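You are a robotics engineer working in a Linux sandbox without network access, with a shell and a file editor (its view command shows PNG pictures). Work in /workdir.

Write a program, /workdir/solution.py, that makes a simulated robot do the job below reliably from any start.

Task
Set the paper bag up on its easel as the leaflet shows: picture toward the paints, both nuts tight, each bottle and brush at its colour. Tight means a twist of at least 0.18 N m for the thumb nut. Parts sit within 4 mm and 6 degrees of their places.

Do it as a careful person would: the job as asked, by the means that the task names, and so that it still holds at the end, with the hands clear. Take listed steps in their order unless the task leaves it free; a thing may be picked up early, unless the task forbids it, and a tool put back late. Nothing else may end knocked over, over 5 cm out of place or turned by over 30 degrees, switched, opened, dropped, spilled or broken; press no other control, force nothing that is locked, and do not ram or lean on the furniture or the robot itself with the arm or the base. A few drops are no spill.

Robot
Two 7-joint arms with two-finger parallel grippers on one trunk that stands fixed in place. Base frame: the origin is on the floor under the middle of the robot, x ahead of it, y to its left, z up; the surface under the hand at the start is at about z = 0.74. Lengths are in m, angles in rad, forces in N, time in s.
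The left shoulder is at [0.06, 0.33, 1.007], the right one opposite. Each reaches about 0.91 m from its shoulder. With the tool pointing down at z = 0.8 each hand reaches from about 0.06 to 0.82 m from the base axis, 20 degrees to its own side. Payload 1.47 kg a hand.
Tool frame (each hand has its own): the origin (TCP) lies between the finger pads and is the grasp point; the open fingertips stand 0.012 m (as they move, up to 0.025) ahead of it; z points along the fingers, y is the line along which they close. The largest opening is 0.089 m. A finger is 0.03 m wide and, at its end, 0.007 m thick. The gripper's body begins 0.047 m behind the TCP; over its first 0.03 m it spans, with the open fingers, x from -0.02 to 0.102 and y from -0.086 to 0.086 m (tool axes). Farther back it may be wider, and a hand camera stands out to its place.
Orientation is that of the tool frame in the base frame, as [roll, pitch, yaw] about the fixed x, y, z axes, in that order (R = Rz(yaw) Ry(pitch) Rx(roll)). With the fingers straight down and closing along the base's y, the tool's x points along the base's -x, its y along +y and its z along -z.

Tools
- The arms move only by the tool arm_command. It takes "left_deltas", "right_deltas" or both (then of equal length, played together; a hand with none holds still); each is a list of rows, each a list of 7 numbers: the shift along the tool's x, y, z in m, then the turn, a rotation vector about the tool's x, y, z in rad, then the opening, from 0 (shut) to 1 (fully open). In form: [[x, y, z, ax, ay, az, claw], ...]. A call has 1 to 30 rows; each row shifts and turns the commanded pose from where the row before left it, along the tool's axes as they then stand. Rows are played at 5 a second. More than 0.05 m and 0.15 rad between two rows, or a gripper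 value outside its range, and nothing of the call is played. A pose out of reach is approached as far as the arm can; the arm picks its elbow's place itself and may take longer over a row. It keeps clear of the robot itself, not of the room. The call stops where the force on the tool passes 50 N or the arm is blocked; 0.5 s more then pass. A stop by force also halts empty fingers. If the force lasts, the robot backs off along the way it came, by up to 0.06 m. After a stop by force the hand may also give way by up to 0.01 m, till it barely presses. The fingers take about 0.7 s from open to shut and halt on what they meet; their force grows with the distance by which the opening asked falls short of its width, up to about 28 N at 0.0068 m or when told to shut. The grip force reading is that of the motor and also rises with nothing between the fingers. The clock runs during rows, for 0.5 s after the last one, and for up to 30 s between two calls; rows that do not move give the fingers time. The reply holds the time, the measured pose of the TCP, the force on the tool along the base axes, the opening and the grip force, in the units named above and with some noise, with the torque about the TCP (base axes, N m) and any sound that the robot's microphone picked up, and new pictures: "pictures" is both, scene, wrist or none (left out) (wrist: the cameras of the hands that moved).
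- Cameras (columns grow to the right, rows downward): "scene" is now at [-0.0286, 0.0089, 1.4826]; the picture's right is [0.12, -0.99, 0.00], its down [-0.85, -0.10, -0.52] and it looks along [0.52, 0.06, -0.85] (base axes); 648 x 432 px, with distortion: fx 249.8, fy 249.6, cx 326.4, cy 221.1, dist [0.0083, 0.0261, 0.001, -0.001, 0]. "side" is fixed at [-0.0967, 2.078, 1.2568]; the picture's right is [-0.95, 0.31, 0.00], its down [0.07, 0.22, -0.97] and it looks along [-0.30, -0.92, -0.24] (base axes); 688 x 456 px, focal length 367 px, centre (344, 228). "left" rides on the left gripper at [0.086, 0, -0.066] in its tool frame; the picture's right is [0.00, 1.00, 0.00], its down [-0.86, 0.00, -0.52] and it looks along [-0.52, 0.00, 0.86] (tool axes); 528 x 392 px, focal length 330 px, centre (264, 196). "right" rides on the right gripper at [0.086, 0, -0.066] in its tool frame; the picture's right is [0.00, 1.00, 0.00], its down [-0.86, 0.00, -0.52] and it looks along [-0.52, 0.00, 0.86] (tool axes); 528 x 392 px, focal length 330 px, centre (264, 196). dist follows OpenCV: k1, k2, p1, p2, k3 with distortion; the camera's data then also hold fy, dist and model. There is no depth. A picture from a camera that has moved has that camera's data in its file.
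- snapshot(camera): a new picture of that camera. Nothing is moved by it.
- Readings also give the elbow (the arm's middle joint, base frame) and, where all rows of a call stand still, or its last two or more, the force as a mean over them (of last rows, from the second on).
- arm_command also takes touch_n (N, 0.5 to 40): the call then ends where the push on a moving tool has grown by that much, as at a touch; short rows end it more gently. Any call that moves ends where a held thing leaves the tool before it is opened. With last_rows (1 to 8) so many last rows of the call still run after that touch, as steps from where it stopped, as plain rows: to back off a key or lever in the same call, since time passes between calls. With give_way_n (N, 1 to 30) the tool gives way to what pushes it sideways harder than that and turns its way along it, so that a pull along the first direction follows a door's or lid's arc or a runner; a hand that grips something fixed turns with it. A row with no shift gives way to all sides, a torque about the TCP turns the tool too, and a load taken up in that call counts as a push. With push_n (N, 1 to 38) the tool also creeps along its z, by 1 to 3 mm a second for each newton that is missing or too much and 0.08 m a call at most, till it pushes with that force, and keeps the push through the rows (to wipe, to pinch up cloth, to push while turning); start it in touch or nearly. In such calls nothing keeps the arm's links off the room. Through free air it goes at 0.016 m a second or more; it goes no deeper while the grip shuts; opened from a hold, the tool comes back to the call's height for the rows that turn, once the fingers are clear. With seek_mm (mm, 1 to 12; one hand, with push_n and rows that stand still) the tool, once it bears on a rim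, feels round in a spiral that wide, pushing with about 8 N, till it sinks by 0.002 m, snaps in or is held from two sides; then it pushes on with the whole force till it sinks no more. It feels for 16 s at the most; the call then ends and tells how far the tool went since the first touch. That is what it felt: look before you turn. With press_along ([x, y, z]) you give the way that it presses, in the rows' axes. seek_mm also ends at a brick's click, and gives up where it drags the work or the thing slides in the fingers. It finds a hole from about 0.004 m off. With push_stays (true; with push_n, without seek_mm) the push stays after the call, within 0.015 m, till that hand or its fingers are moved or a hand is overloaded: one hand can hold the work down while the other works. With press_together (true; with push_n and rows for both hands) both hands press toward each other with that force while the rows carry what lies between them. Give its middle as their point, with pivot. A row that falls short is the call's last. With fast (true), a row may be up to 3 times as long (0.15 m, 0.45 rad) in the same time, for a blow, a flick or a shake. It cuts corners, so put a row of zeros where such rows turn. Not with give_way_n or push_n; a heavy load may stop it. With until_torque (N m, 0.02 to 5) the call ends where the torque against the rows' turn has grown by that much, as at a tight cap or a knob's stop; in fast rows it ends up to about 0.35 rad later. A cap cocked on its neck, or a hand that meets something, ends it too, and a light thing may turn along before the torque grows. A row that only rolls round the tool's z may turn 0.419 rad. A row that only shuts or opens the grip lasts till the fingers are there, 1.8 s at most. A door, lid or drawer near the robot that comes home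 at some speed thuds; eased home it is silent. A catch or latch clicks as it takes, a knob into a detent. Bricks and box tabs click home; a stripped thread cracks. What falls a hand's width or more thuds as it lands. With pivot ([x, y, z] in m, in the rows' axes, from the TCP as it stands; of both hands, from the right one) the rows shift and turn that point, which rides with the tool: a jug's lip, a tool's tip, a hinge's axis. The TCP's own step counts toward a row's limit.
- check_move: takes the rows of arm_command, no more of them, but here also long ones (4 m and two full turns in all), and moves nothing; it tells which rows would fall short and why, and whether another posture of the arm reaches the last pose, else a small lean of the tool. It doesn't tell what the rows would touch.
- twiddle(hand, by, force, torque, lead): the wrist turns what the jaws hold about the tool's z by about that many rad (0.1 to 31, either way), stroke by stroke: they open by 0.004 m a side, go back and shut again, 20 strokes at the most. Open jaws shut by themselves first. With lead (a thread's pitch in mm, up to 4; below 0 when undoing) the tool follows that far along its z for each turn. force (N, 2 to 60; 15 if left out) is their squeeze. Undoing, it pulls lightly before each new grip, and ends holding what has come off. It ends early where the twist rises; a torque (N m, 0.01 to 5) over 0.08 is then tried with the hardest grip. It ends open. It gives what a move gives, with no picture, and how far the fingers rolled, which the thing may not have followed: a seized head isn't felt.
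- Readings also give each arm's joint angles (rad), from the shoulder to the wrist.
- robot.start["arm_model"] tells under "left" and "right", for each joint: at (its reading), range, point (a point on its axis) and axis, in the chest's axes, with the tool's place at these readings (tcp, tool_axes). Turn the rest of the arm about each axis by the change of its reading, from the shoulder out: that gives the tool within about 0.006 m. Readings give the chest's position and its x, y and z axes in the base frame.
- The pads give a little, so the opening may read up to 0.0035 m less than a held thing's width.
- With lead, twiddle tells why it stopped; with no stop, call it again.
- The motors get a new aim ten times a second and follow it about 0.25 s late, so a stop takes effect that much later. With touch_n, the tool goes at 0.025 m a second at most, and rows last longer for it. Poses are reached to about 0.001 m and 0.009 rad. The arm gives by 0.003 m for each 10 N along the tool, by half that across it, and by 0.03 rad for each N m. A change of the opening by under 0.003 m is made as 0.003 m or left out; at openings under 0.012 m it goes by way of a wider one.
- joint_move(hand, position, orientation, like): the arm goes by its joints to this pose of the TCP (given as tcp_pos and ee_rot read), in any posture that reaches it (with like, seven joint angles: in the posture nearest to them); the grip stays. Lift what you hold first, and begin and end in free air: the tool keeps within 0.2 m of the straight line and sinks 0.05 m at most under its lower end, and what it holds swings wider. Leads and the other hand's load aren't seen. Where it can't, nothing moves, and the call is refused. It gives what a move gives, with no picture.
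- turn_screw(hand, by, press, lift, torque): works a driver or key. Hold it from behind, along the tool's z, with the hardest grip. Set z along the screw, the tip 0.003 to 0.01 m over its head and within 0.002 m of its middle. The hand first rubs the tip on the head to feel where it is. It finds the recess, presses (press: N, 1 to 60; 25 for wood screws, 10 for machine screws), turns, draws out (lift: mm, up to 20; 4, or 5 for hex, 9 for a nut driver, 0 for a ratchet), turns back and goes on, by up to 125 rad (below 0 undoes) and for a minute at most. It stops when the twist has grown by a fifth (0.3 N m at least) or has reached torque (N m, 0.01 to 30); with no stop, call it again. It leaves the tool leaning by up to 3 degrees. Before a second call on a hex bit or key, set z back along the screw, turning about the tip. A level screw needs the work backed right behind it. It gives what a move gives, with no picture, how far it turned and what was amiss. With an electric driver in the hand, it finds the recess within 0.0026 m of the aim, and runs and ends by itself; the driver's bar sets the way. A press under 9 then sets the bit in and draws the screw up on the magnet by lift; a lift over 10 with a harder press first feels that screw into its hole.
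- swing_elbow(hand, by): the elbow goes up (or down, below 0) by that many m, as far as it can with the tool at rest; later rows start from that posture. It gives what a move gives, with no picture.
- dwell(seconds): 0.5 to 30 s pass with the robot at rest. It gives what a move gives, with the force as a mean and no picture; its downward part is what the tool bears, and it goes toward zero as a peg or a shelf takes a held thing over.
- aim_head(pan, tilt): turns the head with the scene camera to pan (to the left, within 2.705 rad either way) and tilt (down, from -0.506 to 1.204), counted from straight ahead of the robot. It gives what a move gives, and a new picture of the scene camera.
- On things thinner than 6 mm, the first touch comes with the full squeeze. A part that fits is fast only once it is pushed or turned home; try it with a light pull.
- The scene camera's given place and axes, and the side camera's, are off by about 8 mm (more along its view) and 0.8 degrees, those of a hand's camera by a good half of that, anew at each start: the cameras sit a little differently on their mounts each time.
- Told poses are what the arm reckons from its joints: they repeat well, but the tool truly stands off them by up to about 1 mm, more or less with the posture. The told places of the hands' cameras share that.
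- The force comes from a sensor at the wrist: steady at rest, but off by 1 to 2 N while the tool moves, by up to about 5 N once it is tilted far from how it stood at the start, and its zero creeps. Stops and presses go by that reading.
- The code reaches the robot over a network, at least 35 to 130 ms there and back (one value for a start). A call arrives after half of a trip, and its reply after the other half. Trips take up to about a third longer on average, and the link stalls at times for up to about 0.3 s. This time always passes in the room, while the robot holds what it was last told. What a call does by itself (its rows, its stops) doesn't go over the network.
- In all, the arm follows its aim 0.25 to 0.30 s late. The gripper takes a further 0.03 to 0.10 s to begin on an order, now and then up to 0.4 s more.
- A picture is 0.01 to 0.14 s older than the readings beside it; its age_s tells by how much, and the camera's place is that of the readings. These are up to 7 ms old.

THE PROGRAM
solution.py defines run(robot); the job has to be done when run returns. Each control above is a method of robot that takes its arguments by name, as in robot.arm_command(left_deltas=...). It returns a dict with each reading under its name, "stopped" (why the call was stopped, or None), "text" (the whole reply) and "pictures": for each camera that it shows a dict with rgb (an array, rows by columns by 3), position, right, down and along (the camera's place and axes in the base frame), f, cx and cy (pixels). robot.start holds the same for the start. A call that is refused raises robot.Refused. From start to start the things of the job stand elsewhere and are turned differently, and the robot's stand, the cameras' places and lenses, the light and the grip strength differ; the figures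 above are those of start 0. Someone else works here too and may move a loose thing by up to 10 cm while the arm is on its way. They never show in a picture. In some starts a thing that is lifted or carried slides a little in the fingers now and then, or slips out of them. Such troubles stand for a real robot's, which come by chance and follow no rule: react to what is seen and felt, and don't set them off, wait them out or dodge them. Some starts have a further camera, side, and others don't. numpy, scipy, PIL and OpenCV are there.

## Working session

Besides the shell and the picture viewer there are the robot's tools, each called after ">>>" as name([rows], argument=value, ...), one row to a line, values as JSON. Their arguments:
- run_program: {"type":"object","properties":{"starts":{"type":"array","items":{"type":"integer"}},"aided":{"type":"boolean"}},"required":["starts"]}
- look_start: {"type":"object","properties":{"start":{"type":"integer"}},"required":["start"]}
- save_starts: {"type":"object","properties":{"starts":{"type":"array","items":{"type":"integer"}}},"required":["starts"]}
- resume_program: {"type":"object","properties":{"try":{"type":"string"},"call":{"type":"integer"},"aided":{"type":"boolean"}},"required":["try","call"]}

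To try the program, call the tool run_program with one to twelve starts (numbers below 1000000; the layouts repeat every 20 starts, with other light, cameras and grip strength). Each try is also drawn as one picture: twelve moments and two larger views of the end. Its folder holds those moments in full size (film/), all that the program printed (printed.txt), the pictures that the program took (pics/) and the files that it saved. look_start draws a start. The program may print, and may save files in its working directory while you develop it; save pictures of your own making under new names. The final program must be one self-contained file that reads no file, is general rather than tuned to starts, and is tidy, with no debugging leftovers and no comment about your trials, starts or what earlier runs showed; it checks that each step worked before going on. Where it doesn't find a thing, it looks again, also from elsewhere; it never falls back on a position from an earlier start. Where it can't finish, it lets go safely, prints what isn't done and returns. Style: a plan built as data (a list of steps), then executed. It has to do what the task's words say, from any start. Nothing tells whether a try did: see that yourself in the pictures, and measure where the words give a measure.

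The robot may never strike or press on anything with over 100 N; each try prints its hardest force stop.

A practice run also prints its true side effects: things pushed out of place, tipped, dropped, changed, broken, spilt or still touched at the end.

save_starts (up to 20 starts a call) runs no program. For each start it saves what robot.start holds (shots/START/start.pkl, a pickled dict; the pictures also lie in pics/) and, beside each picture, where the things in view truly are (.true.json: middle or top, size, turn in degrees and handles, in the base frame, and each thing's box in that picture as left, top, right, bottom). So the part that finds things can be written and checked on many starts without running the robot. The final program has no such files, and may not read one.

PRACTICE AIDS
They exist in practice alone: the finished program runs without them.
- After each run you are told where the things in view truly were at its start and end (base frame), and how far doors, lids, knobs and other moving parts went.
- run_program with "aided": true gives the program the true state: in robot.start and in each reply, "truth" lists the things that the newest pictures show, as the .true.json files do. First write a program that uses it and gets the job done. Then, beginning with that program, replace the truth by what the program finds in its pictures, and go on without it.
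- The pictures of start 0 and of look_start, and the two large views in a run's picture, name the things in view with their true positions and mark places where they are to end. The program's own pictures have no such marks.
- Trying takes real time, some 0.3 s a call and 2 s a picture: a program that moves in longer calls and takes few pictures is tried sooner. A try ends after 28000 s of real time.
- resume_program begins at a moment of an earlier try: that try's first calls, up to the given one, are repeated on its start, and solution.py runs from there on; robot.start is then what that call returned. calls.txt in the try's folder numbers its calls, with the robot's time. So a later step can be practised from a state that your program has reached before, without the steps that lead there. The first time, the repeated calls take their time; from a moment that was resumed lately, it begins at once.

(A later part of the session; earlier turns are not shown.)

```bash
cd /workdir && wc -l src/*.py && cat src/f_job.py
```

```text
   251 src/a_geom.py
   220 src/b_kit.py
   299 src/c_vision.py
   264 src/d_arm.py
   432 src/e_see.py
   485 src/f_job.py
   128 src/z_debug.py
  2079 total
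# ------------------------------------------------------------ doing the job

NUT_PITCH, NUT_TORQUE = 1.0, 0.28
FEEL = sorted(((i + j % 2 / 2, j * 0.87) for i in range(-3, 4) for j in range(-3, 4)), key=norm)[:13]


class Job(Scene):
    """The steps that the plan is made of."""

    def posts(self, part):
        """The uprights that guide this part to its place."""
        if part.kind not in (bag(), bar(), nut()):
            return []
        return [self.parts[f'{side} upright'] for side, sign in (('left', 1), ('right', -1)) if sign * part.place[1, 3] >= 0]

    def seat(self, part):
        """Where the part belongs on the easel as that now stands."""
        pose = self.base.pose @ part.place
        tops = np.array([carry(post.pose, (0, 0, POST_HEIGHT + 10))[0] for post in self.posts(part)])
        if len(tops):
            across = tops[0] - tops[-1] if len(tops) == 2 else pose[:3, 1]
            pose = shift(*tops.mean(0)[:2], pose[2, 3]) @ turn(Z, np.degrees(np.arctan2(-across[0], across[1])))
        return pose

    def seats(self, part):
        return [SimpleNamespace(pose=lambda yaw=yaw: self.seat(part) @ turn(Z, yaw), depth=part.depth, clear=part.clear,
                                final=True, cost=0) for yaw in part.kind.yaws]

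    def spare_places(self, part):
        """Where the part can be put down to be taken anew: in a free rack, or in the open on the board."""
        def place(pose, depth, cost):
            return SimpleNamespace(pose=lambda: pose, depth=depth, clear=depth + 15, final=False, cost=cost)

        others = [thing for thing in self.things(part) if thing is not self.board]
        racks = [self.board.pose @ rack for rack in part.racks if part.kind is bag() or not part.jammed]
        places = [place(rack @ turn(Z, yaw), RACK_TOP - RACK_FLOOR, 0) for rack, yaw in product(racks, (0, 180))
                  if all(norm((other.pose - rack)[:3, 3]) > 20 for other in others)]
        spots = np.array([self.board.pose @ shift(x, y) for x in (-130, -105) for y in range(-280, 281, 70)])
        rims, planes = part.shape.rims[::3], planes_of(others)
        for yaw, rest in product(ALL_ROUND, part.kind.spares):
            poses = spots @ turn(Z, yaw) @ rest @ shift(*-part.shape.middle)
            points = carry(poses, rims)
            points[..., 2] += self.board.pose[2, 3] - points[..., 2].min(1, keepdims=True)
            room = np.minimum(clearance(points, np.zeros(len(rims)), planes), carry(inv(self.board.pose), points)[..., 0].min(1) + 200)
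            room *= norm(untwist(inv(part.pose) @ poses), axis=1) > 50
            best = np.argmax(room.clip(0, 35) - norm(spots[:, :2, 3] - self.base.pose[:2, 3], axis=1) / 100)
            if room[best] > 8:
                cost = (angle_between(rest[:3, 2], Z) / 42) ** 2 + 6 * (part.kind is bag())
                places.append(place(raised(self.resting(part, poses[best][None])[0], 4), 0, cost))
        return places

    def lift_for(self, part):
        """How far the part has to go straight up to be free."""
        if norm(part.pose[:2, 3] - (self.base.pose @ part.place)[:2, 3]) < 8:
            return max(part.clear + (self.base.pose @ part.place)[2, 3] - part.pose[2, 3], 15) + part.slide
        return 30 + part.slide

    @staticmethod
    def standoff(part, hold):
        """How far behind its grip the hand has to be for the fingers to be off the part."""
        return float(np.clip(38 - carry(hold, part.shape.corners)[:, 2].min(), 55, 85))

    def room_cost(self, part, tools, openings):
        """A cost for how close the hand comes to other things; infinite where it would touch them."""
        floor = planes_of([self.table, self.board])
        others = planes_of([thing for thing in [*self.things(part), *self.keep_out] if thing is not self.board])
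        least = np.min([hand_clearance(tools, opening, others) for opening in openings], 0)
        low = np.min([hand_clearance(tools, opening, floor) for opening in openings], 0)
        return np.where((least > 1.5) & (low > 1.2), 6 / np.maximum(least, 1), np.inf)

    def placing_strain(self, arm, part, holds, place):
        """The cost of bringing the part to a place with each of these holds (its poses in the tool's frame)."""
        tools = place.pose() @ inv(holds)
        cost = np.maximum(arm.strain(tools), arm.strain(raised(tools, place.clear + part.slide)))
        foot = carry(inv(LENS) @ holds, (0, 0, 0))[:, 0]
        sidelong = angle_between(foot, rotate(inv(LENS) @ holds, -Z))
        return cost + place.cost + 1.5 * ((abs(foot[:, 1]) > 0.53 * foot[:, 2]) | (sidelong < 9))

    def placing_room(self, part, hold, width, place):
        tool = place.pose() @ inv(hold)
        way = [raised(tool, height) for height in np.linspace(0, place.clear, 4)]
        away = min((self.room_cost(part, between(tool, back, 20, 9), [width + 7]).max()
                    for back in self.retreats(part, tool, hold)))
        return max(self.room_cost(part, np.array(way), [width]).max(), self.room_cost(part, tool[None], [width + 7])[0], away)

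    def retreats(self, part, tool, hold):
        back = self.standoff(part, hold)
        return [tool @ shift(z=-back), raised(tool, back)]

    def approach(self, arm, part, grip, tool):
        """The cost of the best way in to a grip, and the pose that it starts from, in the grip's frame."""
        opening = grip.width + 2 * grip.play
        best, there = (np.inf, None), self.room_cost(part, tool[None], [opening, grip.width])[0]
        for extra, back in enumerate(self.retreats(part, tool, inv(grip.tool)) if there < np.inf else []):
            way = between(tool, back, 15, 9)
            if hand_clearance(inv(tool @ inv(grip.tool)) @ way, opening, part.shape.planes).min() > 1:
                cost = max(there, self.room_cost(part, way, [opening]).max()) + arm.strain(back) / 4 + extra
                best = min(best, (cost, inv(tool) @ back), key=lambda each: each[0])
        return best

    def choose_grip(self, part, places):
        """The part's pose, the arm, the grip and the way in that best serve to take it to one of the places."""
        grips = [grip for grip in part.kind.grips if part.pose[2, 2] < 0.8 or not grip.lying]
        holds = inv([grip.tool for grip in grips])
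        starts = [part.pose]
        if part.kind.flips and part.pose[2, 2] < 0.4:
            starts.append(part.pose @ shift(*part.shape.middle) @ turn(Y, 180) @ shift(*-part.shape.middle))
        if part.kind.round and part.pose[2, 2] < -0.95:
            starts = [part.pose @ turn(Z, yaw) for yaw in range(0, 180, 30)]
        options = []
        for start, arm in product(starts, self.arms):
            tools = start @ inv(holds)
            rolls = arm.posture(tools).roll
            taking = np.maximum(arm.strain(tools), arm.strain(raised(tools, self.lift_for(part))))
            taking += [grip.cost for grip in grips] + abs(rolls - arm.roll) / 400 + 0.15 * arm.parked
            for tried in (tool for by, tool in part.failed_grips if by is arm):
                taking += 4 * ramp(norm(untwist(inv(tried) @ tools), axis=1), 70, 20)
            low = hand_clearance(tools, 30, planes_of([self.table, self.board]), step=9)
            some = np.flatnonzero((taking < 25) & (low > -5) & (angle_between(tools[:, :3, 2], -Z) < 72))
            for place in places if len(some) else []:
                costs = taking[some] + self.placing_strain(arm, part, holds[some], place)
                costs += abs(rolls[some] - arm.posture(place.pose() @ inv(holds[some])).roll) / 400
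                options += [(cost, k, start, arm, place, tools[k]) for cost, k in zip(costs, some) if cost < 25]
        ways_in, feasible = {}, []
        for cost, k, start, arm, place, tool in sorted(options, key=lambda option: option[0]):
            if feasible and cost + 0.3 > min(feasible)[0] or len(feasible) > 40:
                break
            key = k, id(start), arm
            ways_in[key] = ways_in.get(key) or self.approach(arm, part, grips[k], tool)
            cost += ways_in[key][0]
            if cost < np.inf:
                cost += self.placing_room(part, holds[k], grips[k].width, place)
            if cost < np.inf:
                feasible.append((cost, len(feasible), start, arm, grips[k], ways_in[key][1]))
        return min(feasible, default=())[2:]

    def choose_place(self, arm, part, places):
        """The best of the places for the part as it is held now."""
        costs = [self.placing_strain(arm, part, part.local[None], place)[0]
                 + abs(arm.posture(place.pose() @ inv(part.local)).roll - arm.roll) / 400 for place in places]
        costs = [cost if cost == np.inf else cost + self.placing_room(part, part.local, arm.opening + 1, place)
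                 for cost, place in zip(costs, places)]
        return places[np.argmin(costs)] if min(costs, default=np.inf) < np.inf else None

    def pick(self, part, pose, arm, grip, back):
        """Takes the part from this pose, after a last look at it."""
        part.put(pose)
        self.park(self.other(arm))
        arm.jaws = grip.width + 2 * grip.play
        planned = part.pose @ grip.tool
        part.failed_grips.append((arm, planned))
        self.move(arm, planned @ back)
        view = self.photo(arm)
        if not self.resight(part, view):
            part.lose()
            part.mistaken.append(part.last_seen)
            raise Trouble(f'the {part.name} is not where it was')
        tool, lift = view.told @ arm.mount.local @ inv(view.camera) @ part.pose @ grip.tool, self.lift_for(part)
        if norm(untwist(inv(planned) @ tool)) > 6:
            part.failed_grips.pop()
            raise Trouble(f'the {part.name} has shifted')
        way = unit(back[:3, 3])
        arm.glide(tool @ back, 5)
        if arm.glide(tool @ shift(*6 * way), 5, touch_n=5) or arm.glide(tool, 1.5, touch_n=3):
            short = norm(arm.pose[:3, 3] - tool[:3, 3])
            arm.glide(arm.pose @ (shift(*2 * way) if short < 3 else back), 10)
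            if short >= 3:
                raise Trouble(f'the fingers met something on the way to the {part.name}')
        off = untwist(inv(arm.pose) @ tool)
        arm.grip(0)
        if not -4 < arm.opening - grip.width < 2.5:
            arm.grip(grip.width + 2 * grip.play)
            arm.glide(arm.pose @ back)
            raise Trouble(f'the fingers missed the {part.name}')
        arm.held, arm.grasp = part, arm.opening
        part.parent, part.seated, part.failed_grips, part.mistaken = arm, False, [], []
        part.local = part.hold = twist(off * [1, 0, 1, 0, 1, 0]) @ inv(grip.tool)
        arm.rise(lift, 8)

    def steer(self, arm, pose, pace, **until):
        """Moves the held part straight to this pose."""
        return arm.glide(pose @ inv(arm.held.local), pace, arm.held.local[:3, 3], **until)

    def watch(self, arm, place):
        """Brings the other hand to where it sees the held part's lower end from the side."""
        part, helper = arm.held, self.other(arm)
        target = raised(place.pose(), place.depth + 12)[:3, 3]
        between_fingers = part.kind is nut()
        side = unit(np.cross(arm.pose[:3, 1], Z) if between_fingers else arm.pose[:3, 1] * [1, 1, 0])
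        side *= np.sign(side @ (target - helper.shoulder) + 300 * side[0])
        seated = Body(hand(round(arm.opening) + 7).shape, place.pose() @ inv(part.local))
        with suppress(NoWay):
            self.look(helper, target, 210, side - (0.45 if between_fingers else 0.7) * Z, past=self.things(part),
                      planes=np.concatenate([self.obstacles(helper), seated.planes]))

    def measure_held(self, arm):
        """Measures how the part sits in the fingers and to the easel.  Returns how far its lower end was off."""
        part = arm.held
        down = rotate(inv(arm.pose), -Z)
        frame = arm.pose @ shift(z=10) @ turn(Y, np.degrees(np.arctan2(down[0], down[2])))
        views = [self.photo(each) for each in self.arms if not each.parked]
        before, part.local = part.local, part.hold
        self.gauge(part, views, frame, (1, 0.7, 1, 0.3, 0.6, 0.3), (3, 0.4, 9, 0.2, 3.5, 0.2))
        if norm((part.local - part.hold)[:3, 3]) > 2.5:
            part.hold = part.local
        return norm((part.local - before)[:3, 3])

    def line_up(self, arm, place):
        """Brings the held part over its place, with the other hand watching."""
        part = arm.held
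        for _ in range(4):
            self.move(arm, raised(place.pose(), place.clear + part.slide) @ inv(part.local))
            if place.depth and self.other(arm).parked:
                self.watch(arm, place)
            if self.measure_held(arm) < 4:
                return
            if self.choose_place(arm, part, [place]) is None:
                raise Trouble(f'the {part.name} has slid too far in the fingers')

    def lower_into(self, arm, place):
        """Brings the held part to its place, feels it in, and lets go."""
        part, mouth = arm.held, place.depth
        self.line_up(arm, place)

        def height():
            return part.pose[2, 3] - place.pose()[2, 3]

        def hover(above, aside, pace):
            if self.steer(arm, shift(*aside, above) @ place.pose(), pace, touch_n=3):
                arm.rise(5, 3)

        def sink():
            for level, pace, force in ((mouth - 4, 1.2, 3), (3, 4, 5), (-7, 1.2, 3)):
                if height() > level + 0.5 and arm.rise(level - height(), pace, touch_n=force):
                    return

        hover(place.clear, (0, 0), 4)
        misses = 0
        for attempt in range(len(FEEL)):
            hover(mouth + 5, FEEL[misses], 3)
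            if attempt % 2 == 0 and self.measure_held(arm) > 1.5:
                misses = 0
                hover(mouth + 5, FEEL[misses], 2)
            hover(mouth + 2.5, FEEL[misses], 1.5)
            sink()
            for _ in range(3):
                if not 2.5 < height() < mouth - 3:
                    break
                push = 0.5 * unit(arm.force * [1, 1, 0])
                arm.rise(2, 2)
                self.measure_held(arm)
                arm.play([shift(*push) @ arm.aim])
                sink()
            if 0 < mouth < 10 and height() < 2.5:
                self.measure_held(arm)
            if height() < max(2.5, 0.4 * mouth):
                return self.let_go(arm, place.final)
            arm.rise(max(mouth - height(), 0) + 4, 4)
            misses += 1
        arm.rise(place.clear + part.slide - height(), 10)
        part.jammed = True
        raise Trouble(f'the {part.name} does not go in')

    def let_go(self, arm, on_easel):
        """Opens the fingers and draws the hand off the part."""
        part, hold = arm.held, arm.held.local
        arm.rise(0.8, 2)
        arm.held = None
        part.put(part.pose, self.base if on_easel else None)
        arm.grip(arm.opening + 9)
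        self.back_off(arm, self.retreats(part, arm.aim, hold))

    def sits_at(self, part, pose):
        """Whether the part, as it is known, is at this pose."""
        turned = min(abs(heading(inv(pose @ turn(Z, yaw)) @ part.pose)) for yaw in part.kind.yaws)
        return (norm(part.middle - carry(pose, part.shape.middle)[0]) < 3.2 and angle_between(part.pose[:3, 2], Z) < 4.5
                and (part.kind.round or turned < 4.5))

    def shows_at(self, part, pose, views):
        """Whether the pictures show the part at this pose on the easel."""
        part.put(min((pose @ turn(Z, yaw) for yaw in part.kind.yaws), key=lambda each: abs(heading(inv(each) @ part.pose))), self.base)
        shown = self.gauge(part, views, part.pose, (0.6, 0.6, 0.6, 0.4, 0.4, 1.2), (1.5, 1.5, 7, 1.5, 1.5, 2))
        return shown and self.sits_at(part, pose)

    def confirm(self, arm, part, pose):
        """Checks by sight that the part sits at this pose: from where the hands are, or else from the front."""
        if self.shows_at(part, pose, [self.photo(each) for each in self.arms if not each.parked]):
            return True
        self.park(self.other(arm))
        target, views = carry(pose, part.shape.middle)[0], []
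        for aside in (0.6, -0.6):
            with suppress(NoWay):
                views.append(self.look(arm, target, 240, rotate(self.base.pose, X + aside * Y - 0.8 * Z), past=self.things(part)))
        return bool(views) and self.shows_at(part, pose, views)

    def install(self, name):
        """Brings a part to its place, by way of a spare place if it cannot be held suitably at once."""
        part = self.parts[name]
        if not part.seated:
            self.empty_hands(but=part)
        for _ in range(5):
            if part.local is None:
                self.find(part)
            if part.parent is None and self.sits_at(part, self.seat(part)):
                part.put(part.pose, self.base)
                part.seated = True
            if part.seated:
                return
            if not isinstance(part.parent, Arm):
                first, second = (self.seats(part), self.spare_places(part))[::1 if len(part.failed_grips) < 3 else -1]
                choice = self.choose_grip(part, first) or self.choose_grip(part, second)
                if not choice:
                    part.lose()
                    raise Trouble(f'the {name} cannot be gripped where it is')
                self.pick(part, *choice)
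            arm = part.parent
            place = not part.jammed and self.choose_place(arm, part, self.seats(part))
            place = place or self.choose_place(arm, part, self.spare_places(part))
            if not place:
                raise Trouble(f'the {name} cannot be set down as it is held')
            self.lower_into(arm, place)
            part.seated = place.final and self.confirm(arm, part, self.seat(part))
            if not part.seated:
                part.lose()
        if not part.seated:
            raise Trouble(f'the {name} is not in its place')

    def choose_stroke(self, part):
        """The arm and the row of poses with which the nut is best turned clockwise."""
        foot = self.seat(part)[:3, 3] - NUT_RISE * Z
        options = []
        for arm, pitch in product(self.arms, (0, 10, -10, 18, -18, 26, -26)):
            slant, aside = np.radians(abs(pitch)), -pitch / 4.5
            depth = (4.5 - (15 - abs(aside)) * np.sin(slant)) / np.cos(slant)
            grip = turn(Y, -pitch) @ DOWN @ shift(aside, 0, depth - fingertip(27))
            tools = np.array([shift(*foot + 7 * Z) @ turn(Z, -yaw) @ grip for yaw in range(0, 720, 15)])
            costs = arm.strain(tools) + self.room_cost(part, tools, [27, 37])
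            smooth = abs(np.diff(arm.posture(tools).roll)) < 60
            for first, steps in product(range(24), (12, 8, 6, 4)):
                if smooth[first:first + steps].all():
                    cost = (costs[first:first + steps + 1].max() + arm.strain(raised(tools[first], 22)) / 4 + 12 / steps
                            + abs(pitch) / 10 + 0.3 * arm.parked)
                    options.append((cost, arm, tools[first], 15 * steps))
        cost, arm, start, sweep = min(options, key=lambda option: option[0])
        if cost == np.inf:
            raise Trouble(f'the {part.name} cannot be turned')
        return arm, start, sweep

    def tighten(self, name):
        """Screws a nut down stroke by stroke, until the wrist feels the twist that is asked for."""
        part = self.parts[name]
        if part.tight:
            return
        self.install(name)
        arm, start, sweep = self.choose_stroke(part)
        self.park(self.other(arm))
        arm.jaws = 42
        self.move(arm, raised(start, 22))
        view = self.photo(arm)
        self.gauge(part, [view], shift(*part.middle), (0.6, 0.6, 1, 0.3, 0.3, 0.3))
        told = view.told @ arm.mount.local @ inv(view.camera)
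        axis = carry(told, part.middle)[0] * [1, 1, 0]
        start = shift(*axis - self.seat(part)[:3, 3] * [1, 1, 0]) @ start

        def stroke(angles):
            return [shift(*axis - NUT_PITCH * angle / 360 * Z) @ turn(Z, -angle) @ shift(*-axis) @ start for angle in angles]

        arm.glide(start, 3, touch_n=4)
        turned, firm = 0, False
        try:
            while not part.tight:
                if turned > 360 * (NUT_RISE / NUT_PITCH + 3):
                    raise Trouble(f'the {name} does not get tight')
                arm.play(stroke([0]))
                arm.grip(0)
                if not 22 < arm.opening < 30:
                    raise Trouble(f'the fingers missed the {name}')
                before = arm.pose
                angles = np.arange(1.5, 45.1, 1.5) if firm else np.arange(7.5, sweep + 1, 7.5)
                stopped = arm.play(stroke(angles), until_torque=NUT_TORQUE if firm else 0.16)
                went = -heading(arm.pose @ inv(before)) % 360 if stopped else angles[-1]
                went = 0 if went > angles[-1] + 20 else went
                turned += went
                part.tight, firm = firm and stopped, stopped
                arm.jaws = 37
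                if not part.tight:
                    arm.play([arm.aim] * 2 + stroke([*np.linspace(went, 0, int(went / 20) + 2)[1:], 0, 0]), fast=True)
                    arm.forget_drift(0.9)
        finally:
            arm.grip(40)
            self.back_off(arm, [raised(arm.aim, 40), arm.aim @ shift(z=-40)])
        down = raised(self.seat(part), -NUT_RISE)
        part.put(down, self.base)
        if not self.confirm(arm, part, down):
            part.tight = False
            raise Trouble(f'the {name} is not down on the bar')

    def inspect(self):
        """Looks the easel over from the front.  A bottle or brush that does not show has to be looked for anew."""
        self.park(self.left)
        target = carry(self.base.pose, (0, 0, 120))[0]
        views = [self.look(self.right, target, 330, rotate(self.base.pose, X + aside * Y - 0.7 * Z)) for aside in (0.5, -0.1)]
        for part in self.parts.values():
            pose = raised(self.base.pose @ part.place, -NUT_RISE * part.tight)
            if part.seated and not self.shows_at(part, pose, views):
                print(f'The {part.name} does not show at its place.')
                if part.place[0, 3] == WELL_X:
                    part.lose()

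    def recover(self):
        """After a trouble: gets both hands free of whatever they touch."""
        for arm in self.arms:
            if arm.dropped:
                arm.dropped = False
                arm.grip(50)
                self.back_off(arm, [raised(arm.aim, 70), arm.aim @ shift(z=-70)])
            if not arm.parked and self.board.local is not None:
                self.get_clear(arm)

    def empty_hands(self, but=None):
        """Puts down what is still held: at a spare place, or else right where it is."""
        for arm in self.arms:
            part = arm.held
            if part and part is not but:
                place = self.choose_place(arm, part, self.spare_places(part))
                with suppress(Trouble):
                    if place:
                        self.lower_into(arm, place)
                if arm.held:
                    arm.rise(self.board.pose[2, 3] - 15 - carry(part.pose, part.shape.corners)[:, 2].min(), 4, touch_n=4)
                    self.let_go(arm, False)
                part.lose()

    def finish(self):
        """Takes both hands clear, with nothing in them."""
        self.empty_hands()
        for arm in self.arms:
            self.park(arm)


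# ------------------------------------------------------------------ the plan

def step(title, action, *arguments, after=None):
    return SimpleNamespace(title=title, action=action, arguments=arguments, after=after)


SURVEY = [
    step('find the easel', Job.find_easel),
    step('survey the left side', Job.survey, 'left', after='find the easel'),
    step('survey the right side', Job.survey, 'right', after='survey the left side'),
    step('find the parts', Job.take_stock, after='survey the right side'),
]
LEAFLET = [
    step('stand the right upright', Job.install, 'right upright', after='find the parts'),
    step('stand the left upright', Job.install, 'left upright', after='stand the right upright'),
    step('slide the bag in', Job.install, 'bag', after='stand the left upright'),
    step('lay the bar on', Job.install, 'bar', after='slide the bag in'),
    step('screw on the left nut', Job.tighten, 'left nut', after='lay the bar on'),
    step('screw on the right nut', Job.tighten, 'right nut', after='lay the bar on'),
    step('stand the red bottle', Job.install, 'red bottle', after='find the parts'),
    step('stand the green bottle', Job.install, 'green bottle', after='find the parts'),
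    step('stand the black brush', Job.install, 'black brush', after='find the parts'),
    step('stand the blue brush', Job.install, 'blue brush', after='find the parts'),
]
# The leaflet's steps are gone through a second time; those that are done return at once.
PLAN = [*SURVEY, *LEAFLET, step('look the easel over', Job.inspect, after='find the parts'), *LEAFLET,
        step('take the hands clear', Job.finish)]
ATTEMPTS = 5


def run(robot):
    job, done = Job(robot), {None}
    for each in PLAN:
        done.discard(each.title)
        for _ in range(ATTEMPTS if each.after in done else 0):
            try:
                job.recover()
                each.action(job, *each.arguments)
            except (Trouble, robot.Refused) as trouble:
                print(f'Trying to {each.title}: {trouble}')
            else:
                done.add(each.title)
                break
    undone = dict.fromkeys(each.title for each in PLAN if each.title not in done)
    print('Not done: ' + ', '.join(undone) + '.' if undone else 'The easel is set up.')
```

```bash
cd /workdir && cat src/d_arm.py && cat t19.py
```

```text
# ------------------------------------------------------------------ the arms

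UPPER_ARM, FOREARM, WRIST_OFFSET, HAND_LENGTH, ELBOW_SIZE = 297.7, 351.2, 76, 247, 110


def between(start, goal, pace, sweep, laps=0):
    """Poses on the straight way to goal, at most pace mm and sweep degrees apart; laps adds whole rolls."""
    change = inv(start) @ goal
    swing = unit(np.cross(Z, change[:3, 2])) * angle_between(Z, change[:3, 2])
    roll = heading(twist([0, 0, 0, *-swing]) @ change) + 360 * laps
    count = int(max(norm(change[:3, 3]) / pace, np.hypot(norm(swing), roll) / sweep)) + 1
    shares = np.arange(1, count + 1)[:, None] / count
    return start @ twist(shares * [*change[:3, 3], *swing]) @ twist(shares * [0, 0, 0, 0, 0, roll])


class Arm:
    """One arm: its readings, the pose it was last told, and a model of what it can reach."""

    def __init__(self, robot, side):
        self.robot, self.side, self.sign = robot, side, 1 if side == 'left' else -1
        start, model = robot.start, robot.start['arm_model'][side]
        self.points = 1000 * (np.array(model['point']) @ start['chest axes'] + start['chest position'])
        self.axes = unit(np.array(model['axis']) @ start['chest axes'])
        self.rest, self.ranges, self.shoulder = np.degrees(model['at']), np.degrees(model['range']), self.points[1]
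        self.mount, self.held, self.parked, self.dropped = Body(None, EYE), None, False, False
        self.read(start)
        self.home = self.pose
        self.aim, self.sag, self.jaws, self.grasp = self.pose, np.zeros(3), self.opening, 0

    def read(self, reply):
        def value(name):
            return np.array(reply[f'{self.side}_{name}'], float)
        self.pose = twist([*1000 * value('tcp_pos'), *Rotation.from_euler('xyz', value('ee_rot')).as_rotvec(True)])
        self.opening, self.elbow = min(1000 * float(value('opening')), WIDE_OPEN), 1000 * value('elbow')
        self.force, self.joints = value('wrist_force'), np.degrees(value('joint angles'))
        self.roll = self.joints[6]

    def bodies(self):
        """The hand, the forearm, the upper arm and its stand, as they are now."""
        limbs = [Body(hand(round(self.opening)).shape, self.pose)]
        for a, b in pairwise([carry(self.pose, -HAND_LENGTH * Z)[0], self.elbow, self.shoulder, self.shoulder - 300 * Z]):
            slant = unit(np.cross(Z, a - b) + 1e-6 * X) * angle_between(Z, a - b)
            limbs.append(Body(Shape([box(span(130), span(130), (-50, norm(a - b)), drawn=False)]), twist([*b, *slant])))
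        return limbs

    def posture(self, tools):
        """With the elbow up: the reach left over, the last joint's angle, the wrist's bend, elbow and wrist."""
        along = tools[..., :3, 2]
        hub = tools[..., :3, 3] - HAND_LENGTH * along
        fore = unit(hub - self.shoulder) - 0.3 * Z
        for _ in range(3):
            out = unit(fore - along * dot(fore, along)[..., None])
            wrist = hub - WRIST_OFFSET * out
            line = unit(wrist - self.shoulder)
            length = np.clip(norm(wrist - self.shoulder, axis=-1, keepdims=True), 60, UPPER_ARM + FOREARM - 1)
            ahead = (UPPER_ARM ** 2 - FOREARM ** 2 + length ** 2) / (2 * length)
            up = unit(Z - line * line[..., 2:])
            elbow = self.shoulder + ahead * line + np.sqrt(np.maximum(UPPER_ARM ** 2 - ahead ** 2, 0)) * up
            inward = np.cross(np.cross(up, line), unit(wrist - elbow))
            fore = unit(unit(wrist - elbow) + 0.226 * inward)
        roll = self.sign * np.degrees(np.arctan2(dot(out, tools[..., :3, 1]), dot(out, tools[..., :3, 0])))
        bend = angle_between(fore, along) * np.where(dot(out, inward) < 0.35, 1, -1)
        return SimpleNamespace(slack=UPPER_ARM + FOREARM - norm(wrist - self.shoulder, axis=-1), roll=roll, bend=bend,
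                               elbow=elbow, wrist=wrist, hub=hub)

    def strain(self, tools):
        """A cost for how awkward each pose is; infinite where it is out of reach."""
        at = self.posture(tools)
        fit = (at.slack > 6) & (at.slack < 505) & (at.bend > 10) & (at.bend < 150) & (abs(at.roll) < 166)
        for point, pillar in product((at.wrist, at.hub, tools[..., :3, 3]), (0 * X, self.shoulder * [1, -1, 0])):
            fit &= norm((point - pillar)[..., :2], axis=-1) > 190
        tilt = angle_between(tools[..., :3, 2], -Z)
        cost = (25 / np.maximum(at.slack, 1) + ramp(at.slack, 440, 505) + 2 * ramp(at.bend, 35, 10)
                + ramp(abs(at.roll), 135, 166) + ramp(self.sign * tools[..., 1, 3], 0, -300) + tilt / 80 + (tilt / 55) ** 2)
        return np.where(fit, cost, np.inf)

    def clearance(self, tools, planes):
        """How far hand, forearm and load keep from the solids."""
        at = self.posture(tools)
        forearm = at.wrist[:, None] + np.linspace(0, 1, 6)[:, None] * (at.elbow - at.wrist)[:, None]
        least = np.minimum(hand_clearance(tools, max(self.opening, self.jaws), planes),
                           clearance(forearm, np.full(6, 62), planes))
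        if self.held:
            rims = carry(tools @ self.held.local, self.held.shape.rims[::2])
            rims[:, ::2, 2] -= self.held.slide
            least = np.minimum(least, clearance(rims, np.zeros(rims.shape[1]), planes))
        return least

    def rows(self, poses):
        steps = untwist(inv([self.aim, *poses[:-1]]) @ poses)
        return np.c_[steps[:, :3] / 1000, np.radians(steps[:, 3:]), np.full(len(steps), self.jaws / WIDE_OPEN)].tolist()

    def links(self, joints):
        """The joints' points and axes, and the tool's pose, at these angles."""
        turns = twist(np.c_[np.zeros((7, 3)), self.axes * (joints - self.rest)[:, None]])
        turns[:, :3, 3] = self.points - rotate(turns, self.points[:, None])[:, 0]
        moves = np.array(list(accumulate(turns, np.matmul)))
        return carry(moves, self.points[:, None])[:, 0], rotate(moves, self.axes[:, None])[:, 0], moves[6] @ self.home

    def nudge(self, joints, goal, free=1):
        """The least move of the free joints that brings the tool to a pose nearby."""
        points, axes, tool = self.links(joints)
        rates = np.r_[np.radians(np.cross(axes, tool[:3, 3] - points)).T, axes.T] * free
        move = np.linalg.pinv(rates) @ np.r_[(goal - tool)[:3, 3], untwist(goal @ inv(tool))[3:]]
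        return joints + move * 15 / max(abs(move).max(), 15)

    def allows(self, joints):
        return ((joints > 0.98 * self.ranges[:, 0]) & (joints < 0.98 * self.ranges[:, 1])).all()

    def unwound(self, joints, planes):
        """The joints for the same pose with the elbow up and the upper arm untwisted, if the way to them is clear."""
        tool = self.links(joints)[2]
        ahead = self.posture(tool).wrist - self.shoulder
        like = np.r_[-self.sign * np.degrees(np.arctan2(ahead[1], ahead[0])), 0, 0, joints[3:]]
        for _ in range(16):
            like = self.nudge(like, tool, np.arange(7) != 2)
        tools = np.array([self.links(each)[2] for each in np.linspace(joints, like, 7)])
        room, strayed = self.clearance(tools, planes), norm(untwist(inv(tool) @ tools), axis=1)
        if room.min() > min(12, room[0] - 2) and strayed.max() < 50 and strayed[-1] < 1 and self.allows(like):
            return like
        return None

    def unwind(self, planes):
        """Takes back the twist that the upper arm gathers as the arm moves about."""
        like = self.unwound(self.joints, planes)
        if like is not None:
            with suppress(self.robot.Refused):
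                return self.read(self.robot.joint_move(
                    hand=self.side, position=(self.aim[:3, 3] / 1000).tolist(), like=np.radians(like).tolist(),
                    orientation=Rotation.from_matrix(self.aim[:3, :3]).as_euler('xyz').tolist()))
        self.read(self.robot.swing_elbow(hand=self.side, by=0.3))
        self.aim = self.pose

    def stretches(self, poses, planes):
        """Cuts a way where the arm has to unwind.  Gives nothing if a joint or the elbow would not get through."""
        joints, pieces, elbows = self.joints, [[]], []
        for a, b in pairwise([self.aim, *poses]):
            like = self.unwound(joints, planes) if abs(joints[2]) > 45 and len(pieces[-1]) > 2 else None
            if like is not None:
                joints = like
                pieces.append([])
            for pose in between(a, b, 15, 4):
                joints = self.nudge(joints, pose)
            if not self.allows(joints) and self.allows(self.joints) or abs(joints[2]) > max(80, abs(self.joints[2]) + 20):
                return []
            pieces[-1].append(b)
            elbows.append(self.links(joints)[0][3:4])
        room = clearance(np.array(elbows), np.array([ELBOW_SIZE]), planes)
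        return pieces if room.min() > min(10, room[0] - 2) else []

    def reaches(self, poses):
        some = np.array(poses)[::-1][::len(poses) // 28 + 1][::-1]
        return 'fall short' not in self.robot.check_move(**{f'{self.side}_deltas': self.rows(some)})['text']

    def play(self, poses, **until):
        """Moves through the poses, one row each.  Returns whether the touch or torque asked for ended it."""
        self.parked = False
        for first in range(0, len(poses), 30):
            some = np.array(poses[first:first + 30])
            way, was_off = [self.aim, *some], untwist(inv(self.pose) @ self.aim)
            reply = self.robot.arm_command(**{f'{self.side}_deltas': self.rows(some)}, **until)
            self.read(reply)
            self.aim, why = some[-1], reply['stopped'] or ''
            off = untwist(inv(self.pose) @ self.aim) - was_off
            short = not why and (norm(off[:3]) > 6 or norm(off[3:]) > 2.5 or 'out of reach' in reply['text'])
            if 'now the measured' in reply['text'] or 'out of reach' in reply['text']:
                self.aim = self.pose
            elif why:
                passed = np.concatenate([between(a, b, 0.2, 0.5) for a, b in pairwise(way)])
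                self.aim = passed[norm(untwist(inv(self.pose) @ passed), axis=1).argmin()]
            if self.held and self.jaws == 0 and ('left the tool' in why or self.opening < max(self.grasp - 4, 1)):
                part, self.held, self.dropped = self.held, None, True
                part.lose()
                raise Trouble(f'the {part.name} slipped out of the fingers')
            if short:
                raise Trouble(f'the {self.side} hand fell short of its aim')
            if until and ('changed by as much' in why or 'torque grew' in why):
                return True
            if why and 'left the tool' not in why:
                raise Trouble(why)
        return False

    def glide(self, goal, pace=20, tip=(0, 0, 0), **until):
        """Goes straight to goal through free air.  A turn too small for the arm is left out, but tip still arrives."""
        if norm(untwist(inv(self.pose) @ goal)[3:]) < 0.45:
            goal = shift(*(carry(goal, tip) - carry(self.pose, tip))[0] + (self.pose - self.aim)[:3, 3]) @ self.aim
        touched = self.play(between(self.aim, shift(*self.sag) @ goal, pace, min(pace, 7)), **until)
        if not touched:
            self.sag = (self.sag + (self.aim - self.pose)[:3, 3]) / 2
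        return touched

    def rise(self, height, pace, **until):
        """Goes straight up, or down, from its aim, whatever bends the arm meanwhile."""
        return self.play(between(self.aim, shift(z=height) @ self.aim, pace, 9), **until)

    def grip(self, opening):
        self.jaws = min(opening, WIDE_OPEN)
        self.play([self.aim])

    @staticmethod
    def detours(start, goal):
        """Lists of poses by way of which the hand may go from start to goal, the plainest first."""
        top = max(start[2, 3], goal[2, 3])
        over = [[shift(-pull, 0, top + rise - end[2, 3]) @ end for end in (start, goal)]
                for pull, rise in sorted(product((0, 70, 150), (0, 25, 60, 110, 170, 240)), key=sum)]
        anyhow = [[shift(*RANDOM.normal((-60, 0, 60), 70)) @ end for end in (start, goal)] for _ in range(60)]
        return [[], *over, *anyhow]

    @staticmethod
    def low_detours(start, goal):
        """Such lists for a hand that stays low and rises only beside its goal."""
        besides = [shift(*aside) @ goal for reach in (0, 160, 280, 400) for aside in ring(reach, 8 if reach else 1)]
        return [[raised(start, lift), raised(beside, start[2, 3] + lift - goal[2, 3]), beside]
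                for lift in (0, 35, 80) if start[2, 3] + lift < goal[2, 3] for beside in besides]

    def routes(self, goal, planes, risk):
        """Yields clear ways to goal as lists of (from, to, laps); if a risk is given, those with the least first."""
        start, roll, detours = self.aim, self.roll, self.detours(self.aim, goal)
        if risk:
            detours = sorted(detours + self.low_detours(start, goal), key=lambda detour: sum(
                risk(between(a, b, 20, 8)) for a, b in pairwise([start, *detour, goal])))
        at_ends = self.clearance(np.array([start, goal]), planes)
        for detour, laps in product(detours, (0, 1, -1)):
            corners = [start, *detour, goal]
            legs = [(a, b, laps * (k == len(detour) // 2)) for k, (a, b) in enumerate(pairwise(corners))]
            poses = np.concatenate([start[None]] + [between(a, b, 12, 4, extra) for a, b, extra in legs])
            at = self.posture(poses)
            rolls = np.unwrap(at.roll, period=360)
            rolls += 360 * np.round((roll - rolls[0]) / 360)
            if (abs(rolls).max() > max(167, abs(rolls[0]) + 2) or abs(rolls[-1]) > 180
                    or at.slack.min() < min(4, at.slack[0] - 1) or at.slack.max() > max(515, at.slack[0] + 1)
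                    or at.bend.min() < min(5, at.bend[0] - 1)):
                continue
            gone = np.r_[0, np.cumsum(norm(np.diff(poses[:, :3, 3], axis=0), axis=1))]
            needed = np.minimum(at_ends[0] + 0.2 * gone, at_ends[1] + 0.2 * (gone[-1] - gone)).clip(None, 20) - 1.5
            if all((self.clearance(poses[k::3], planes) >= needed[k::3]).all() for k in range(min(3, len(poses)))):
                yield legs

    def travel(self, goal, planes, risk=None):
        """Goes to goal on a way that keeps clear of the solids."""
        pace = 20 if self.held else 45
        for twisted in (30, 8):
            if abs(self.joints[2]) > twisted:
                self.unwind(planes)
            for legs in islice(self.routes(goal, planes, risk), 4):
                pieces = self.stretches([pose for a, b, laps in legs for pose in [*between(a, b, pace, 8, laps), b]] + [goal], planes)
                if pieces and self.reaches(pieces[0]):
                    return self.follow(pieces, planes)
        raise NoWay(f'the {self.side} hand has no clear way')

    def follow(self, pieces, planes):
        self.play(pieces[0])
        for piece in pieces[1:]:
            self.unwind(planes)
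            if not self.reaches(piece):
                raise NoWay(f'the {self.side} hand cannot go on')
            self.play(piece)
        self.forget_drift(0.25)

    def forget_drift(self, share):
        """Takes this share of the gap between aim and pose for drift of the aim, and the rest for sag."""
        self.aim = self.pose @ twist((1 - share) * untwist(inv(self.pose) @ self.aim))
        self.sag = (self.aim - self.pose)[:3, 3]

import mock
from mock import *
A=dv.Arm; tr=A.travel; st=A.stretches; al=A.allows
log=[]
def stretches(s,poses,planes):
    r=st(s,poses,planes); log.append('ok' if r else ('limit %s'%s.bad.round() if s.bad is not None else 'elbow')); s.bad=None; return r
def allows(s,j):
    r=al(s,j); s.bad=None if r else j; return r
def travel(s,goal,planes,risk=None):
    log.clear()
    try: tr(s,goal,planes,risk)
    except NoWay:
        print('   NOWAY',s.joints.round(),desc(s,s.aim),s.aim[:3,3].round(),'->',desc(s,goal),goal[:3,3].round(),'room',s.clearance(np.array([s.aim,goal]),planes).round(),log[:3],[f.name for f in __import__('traceback').extract_stack()[3:-1]]); raise
A.travel=travel; A.stretches=stretches; A.allows=allows
for n in sys.argv[1:]: go(int(n),1)
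```

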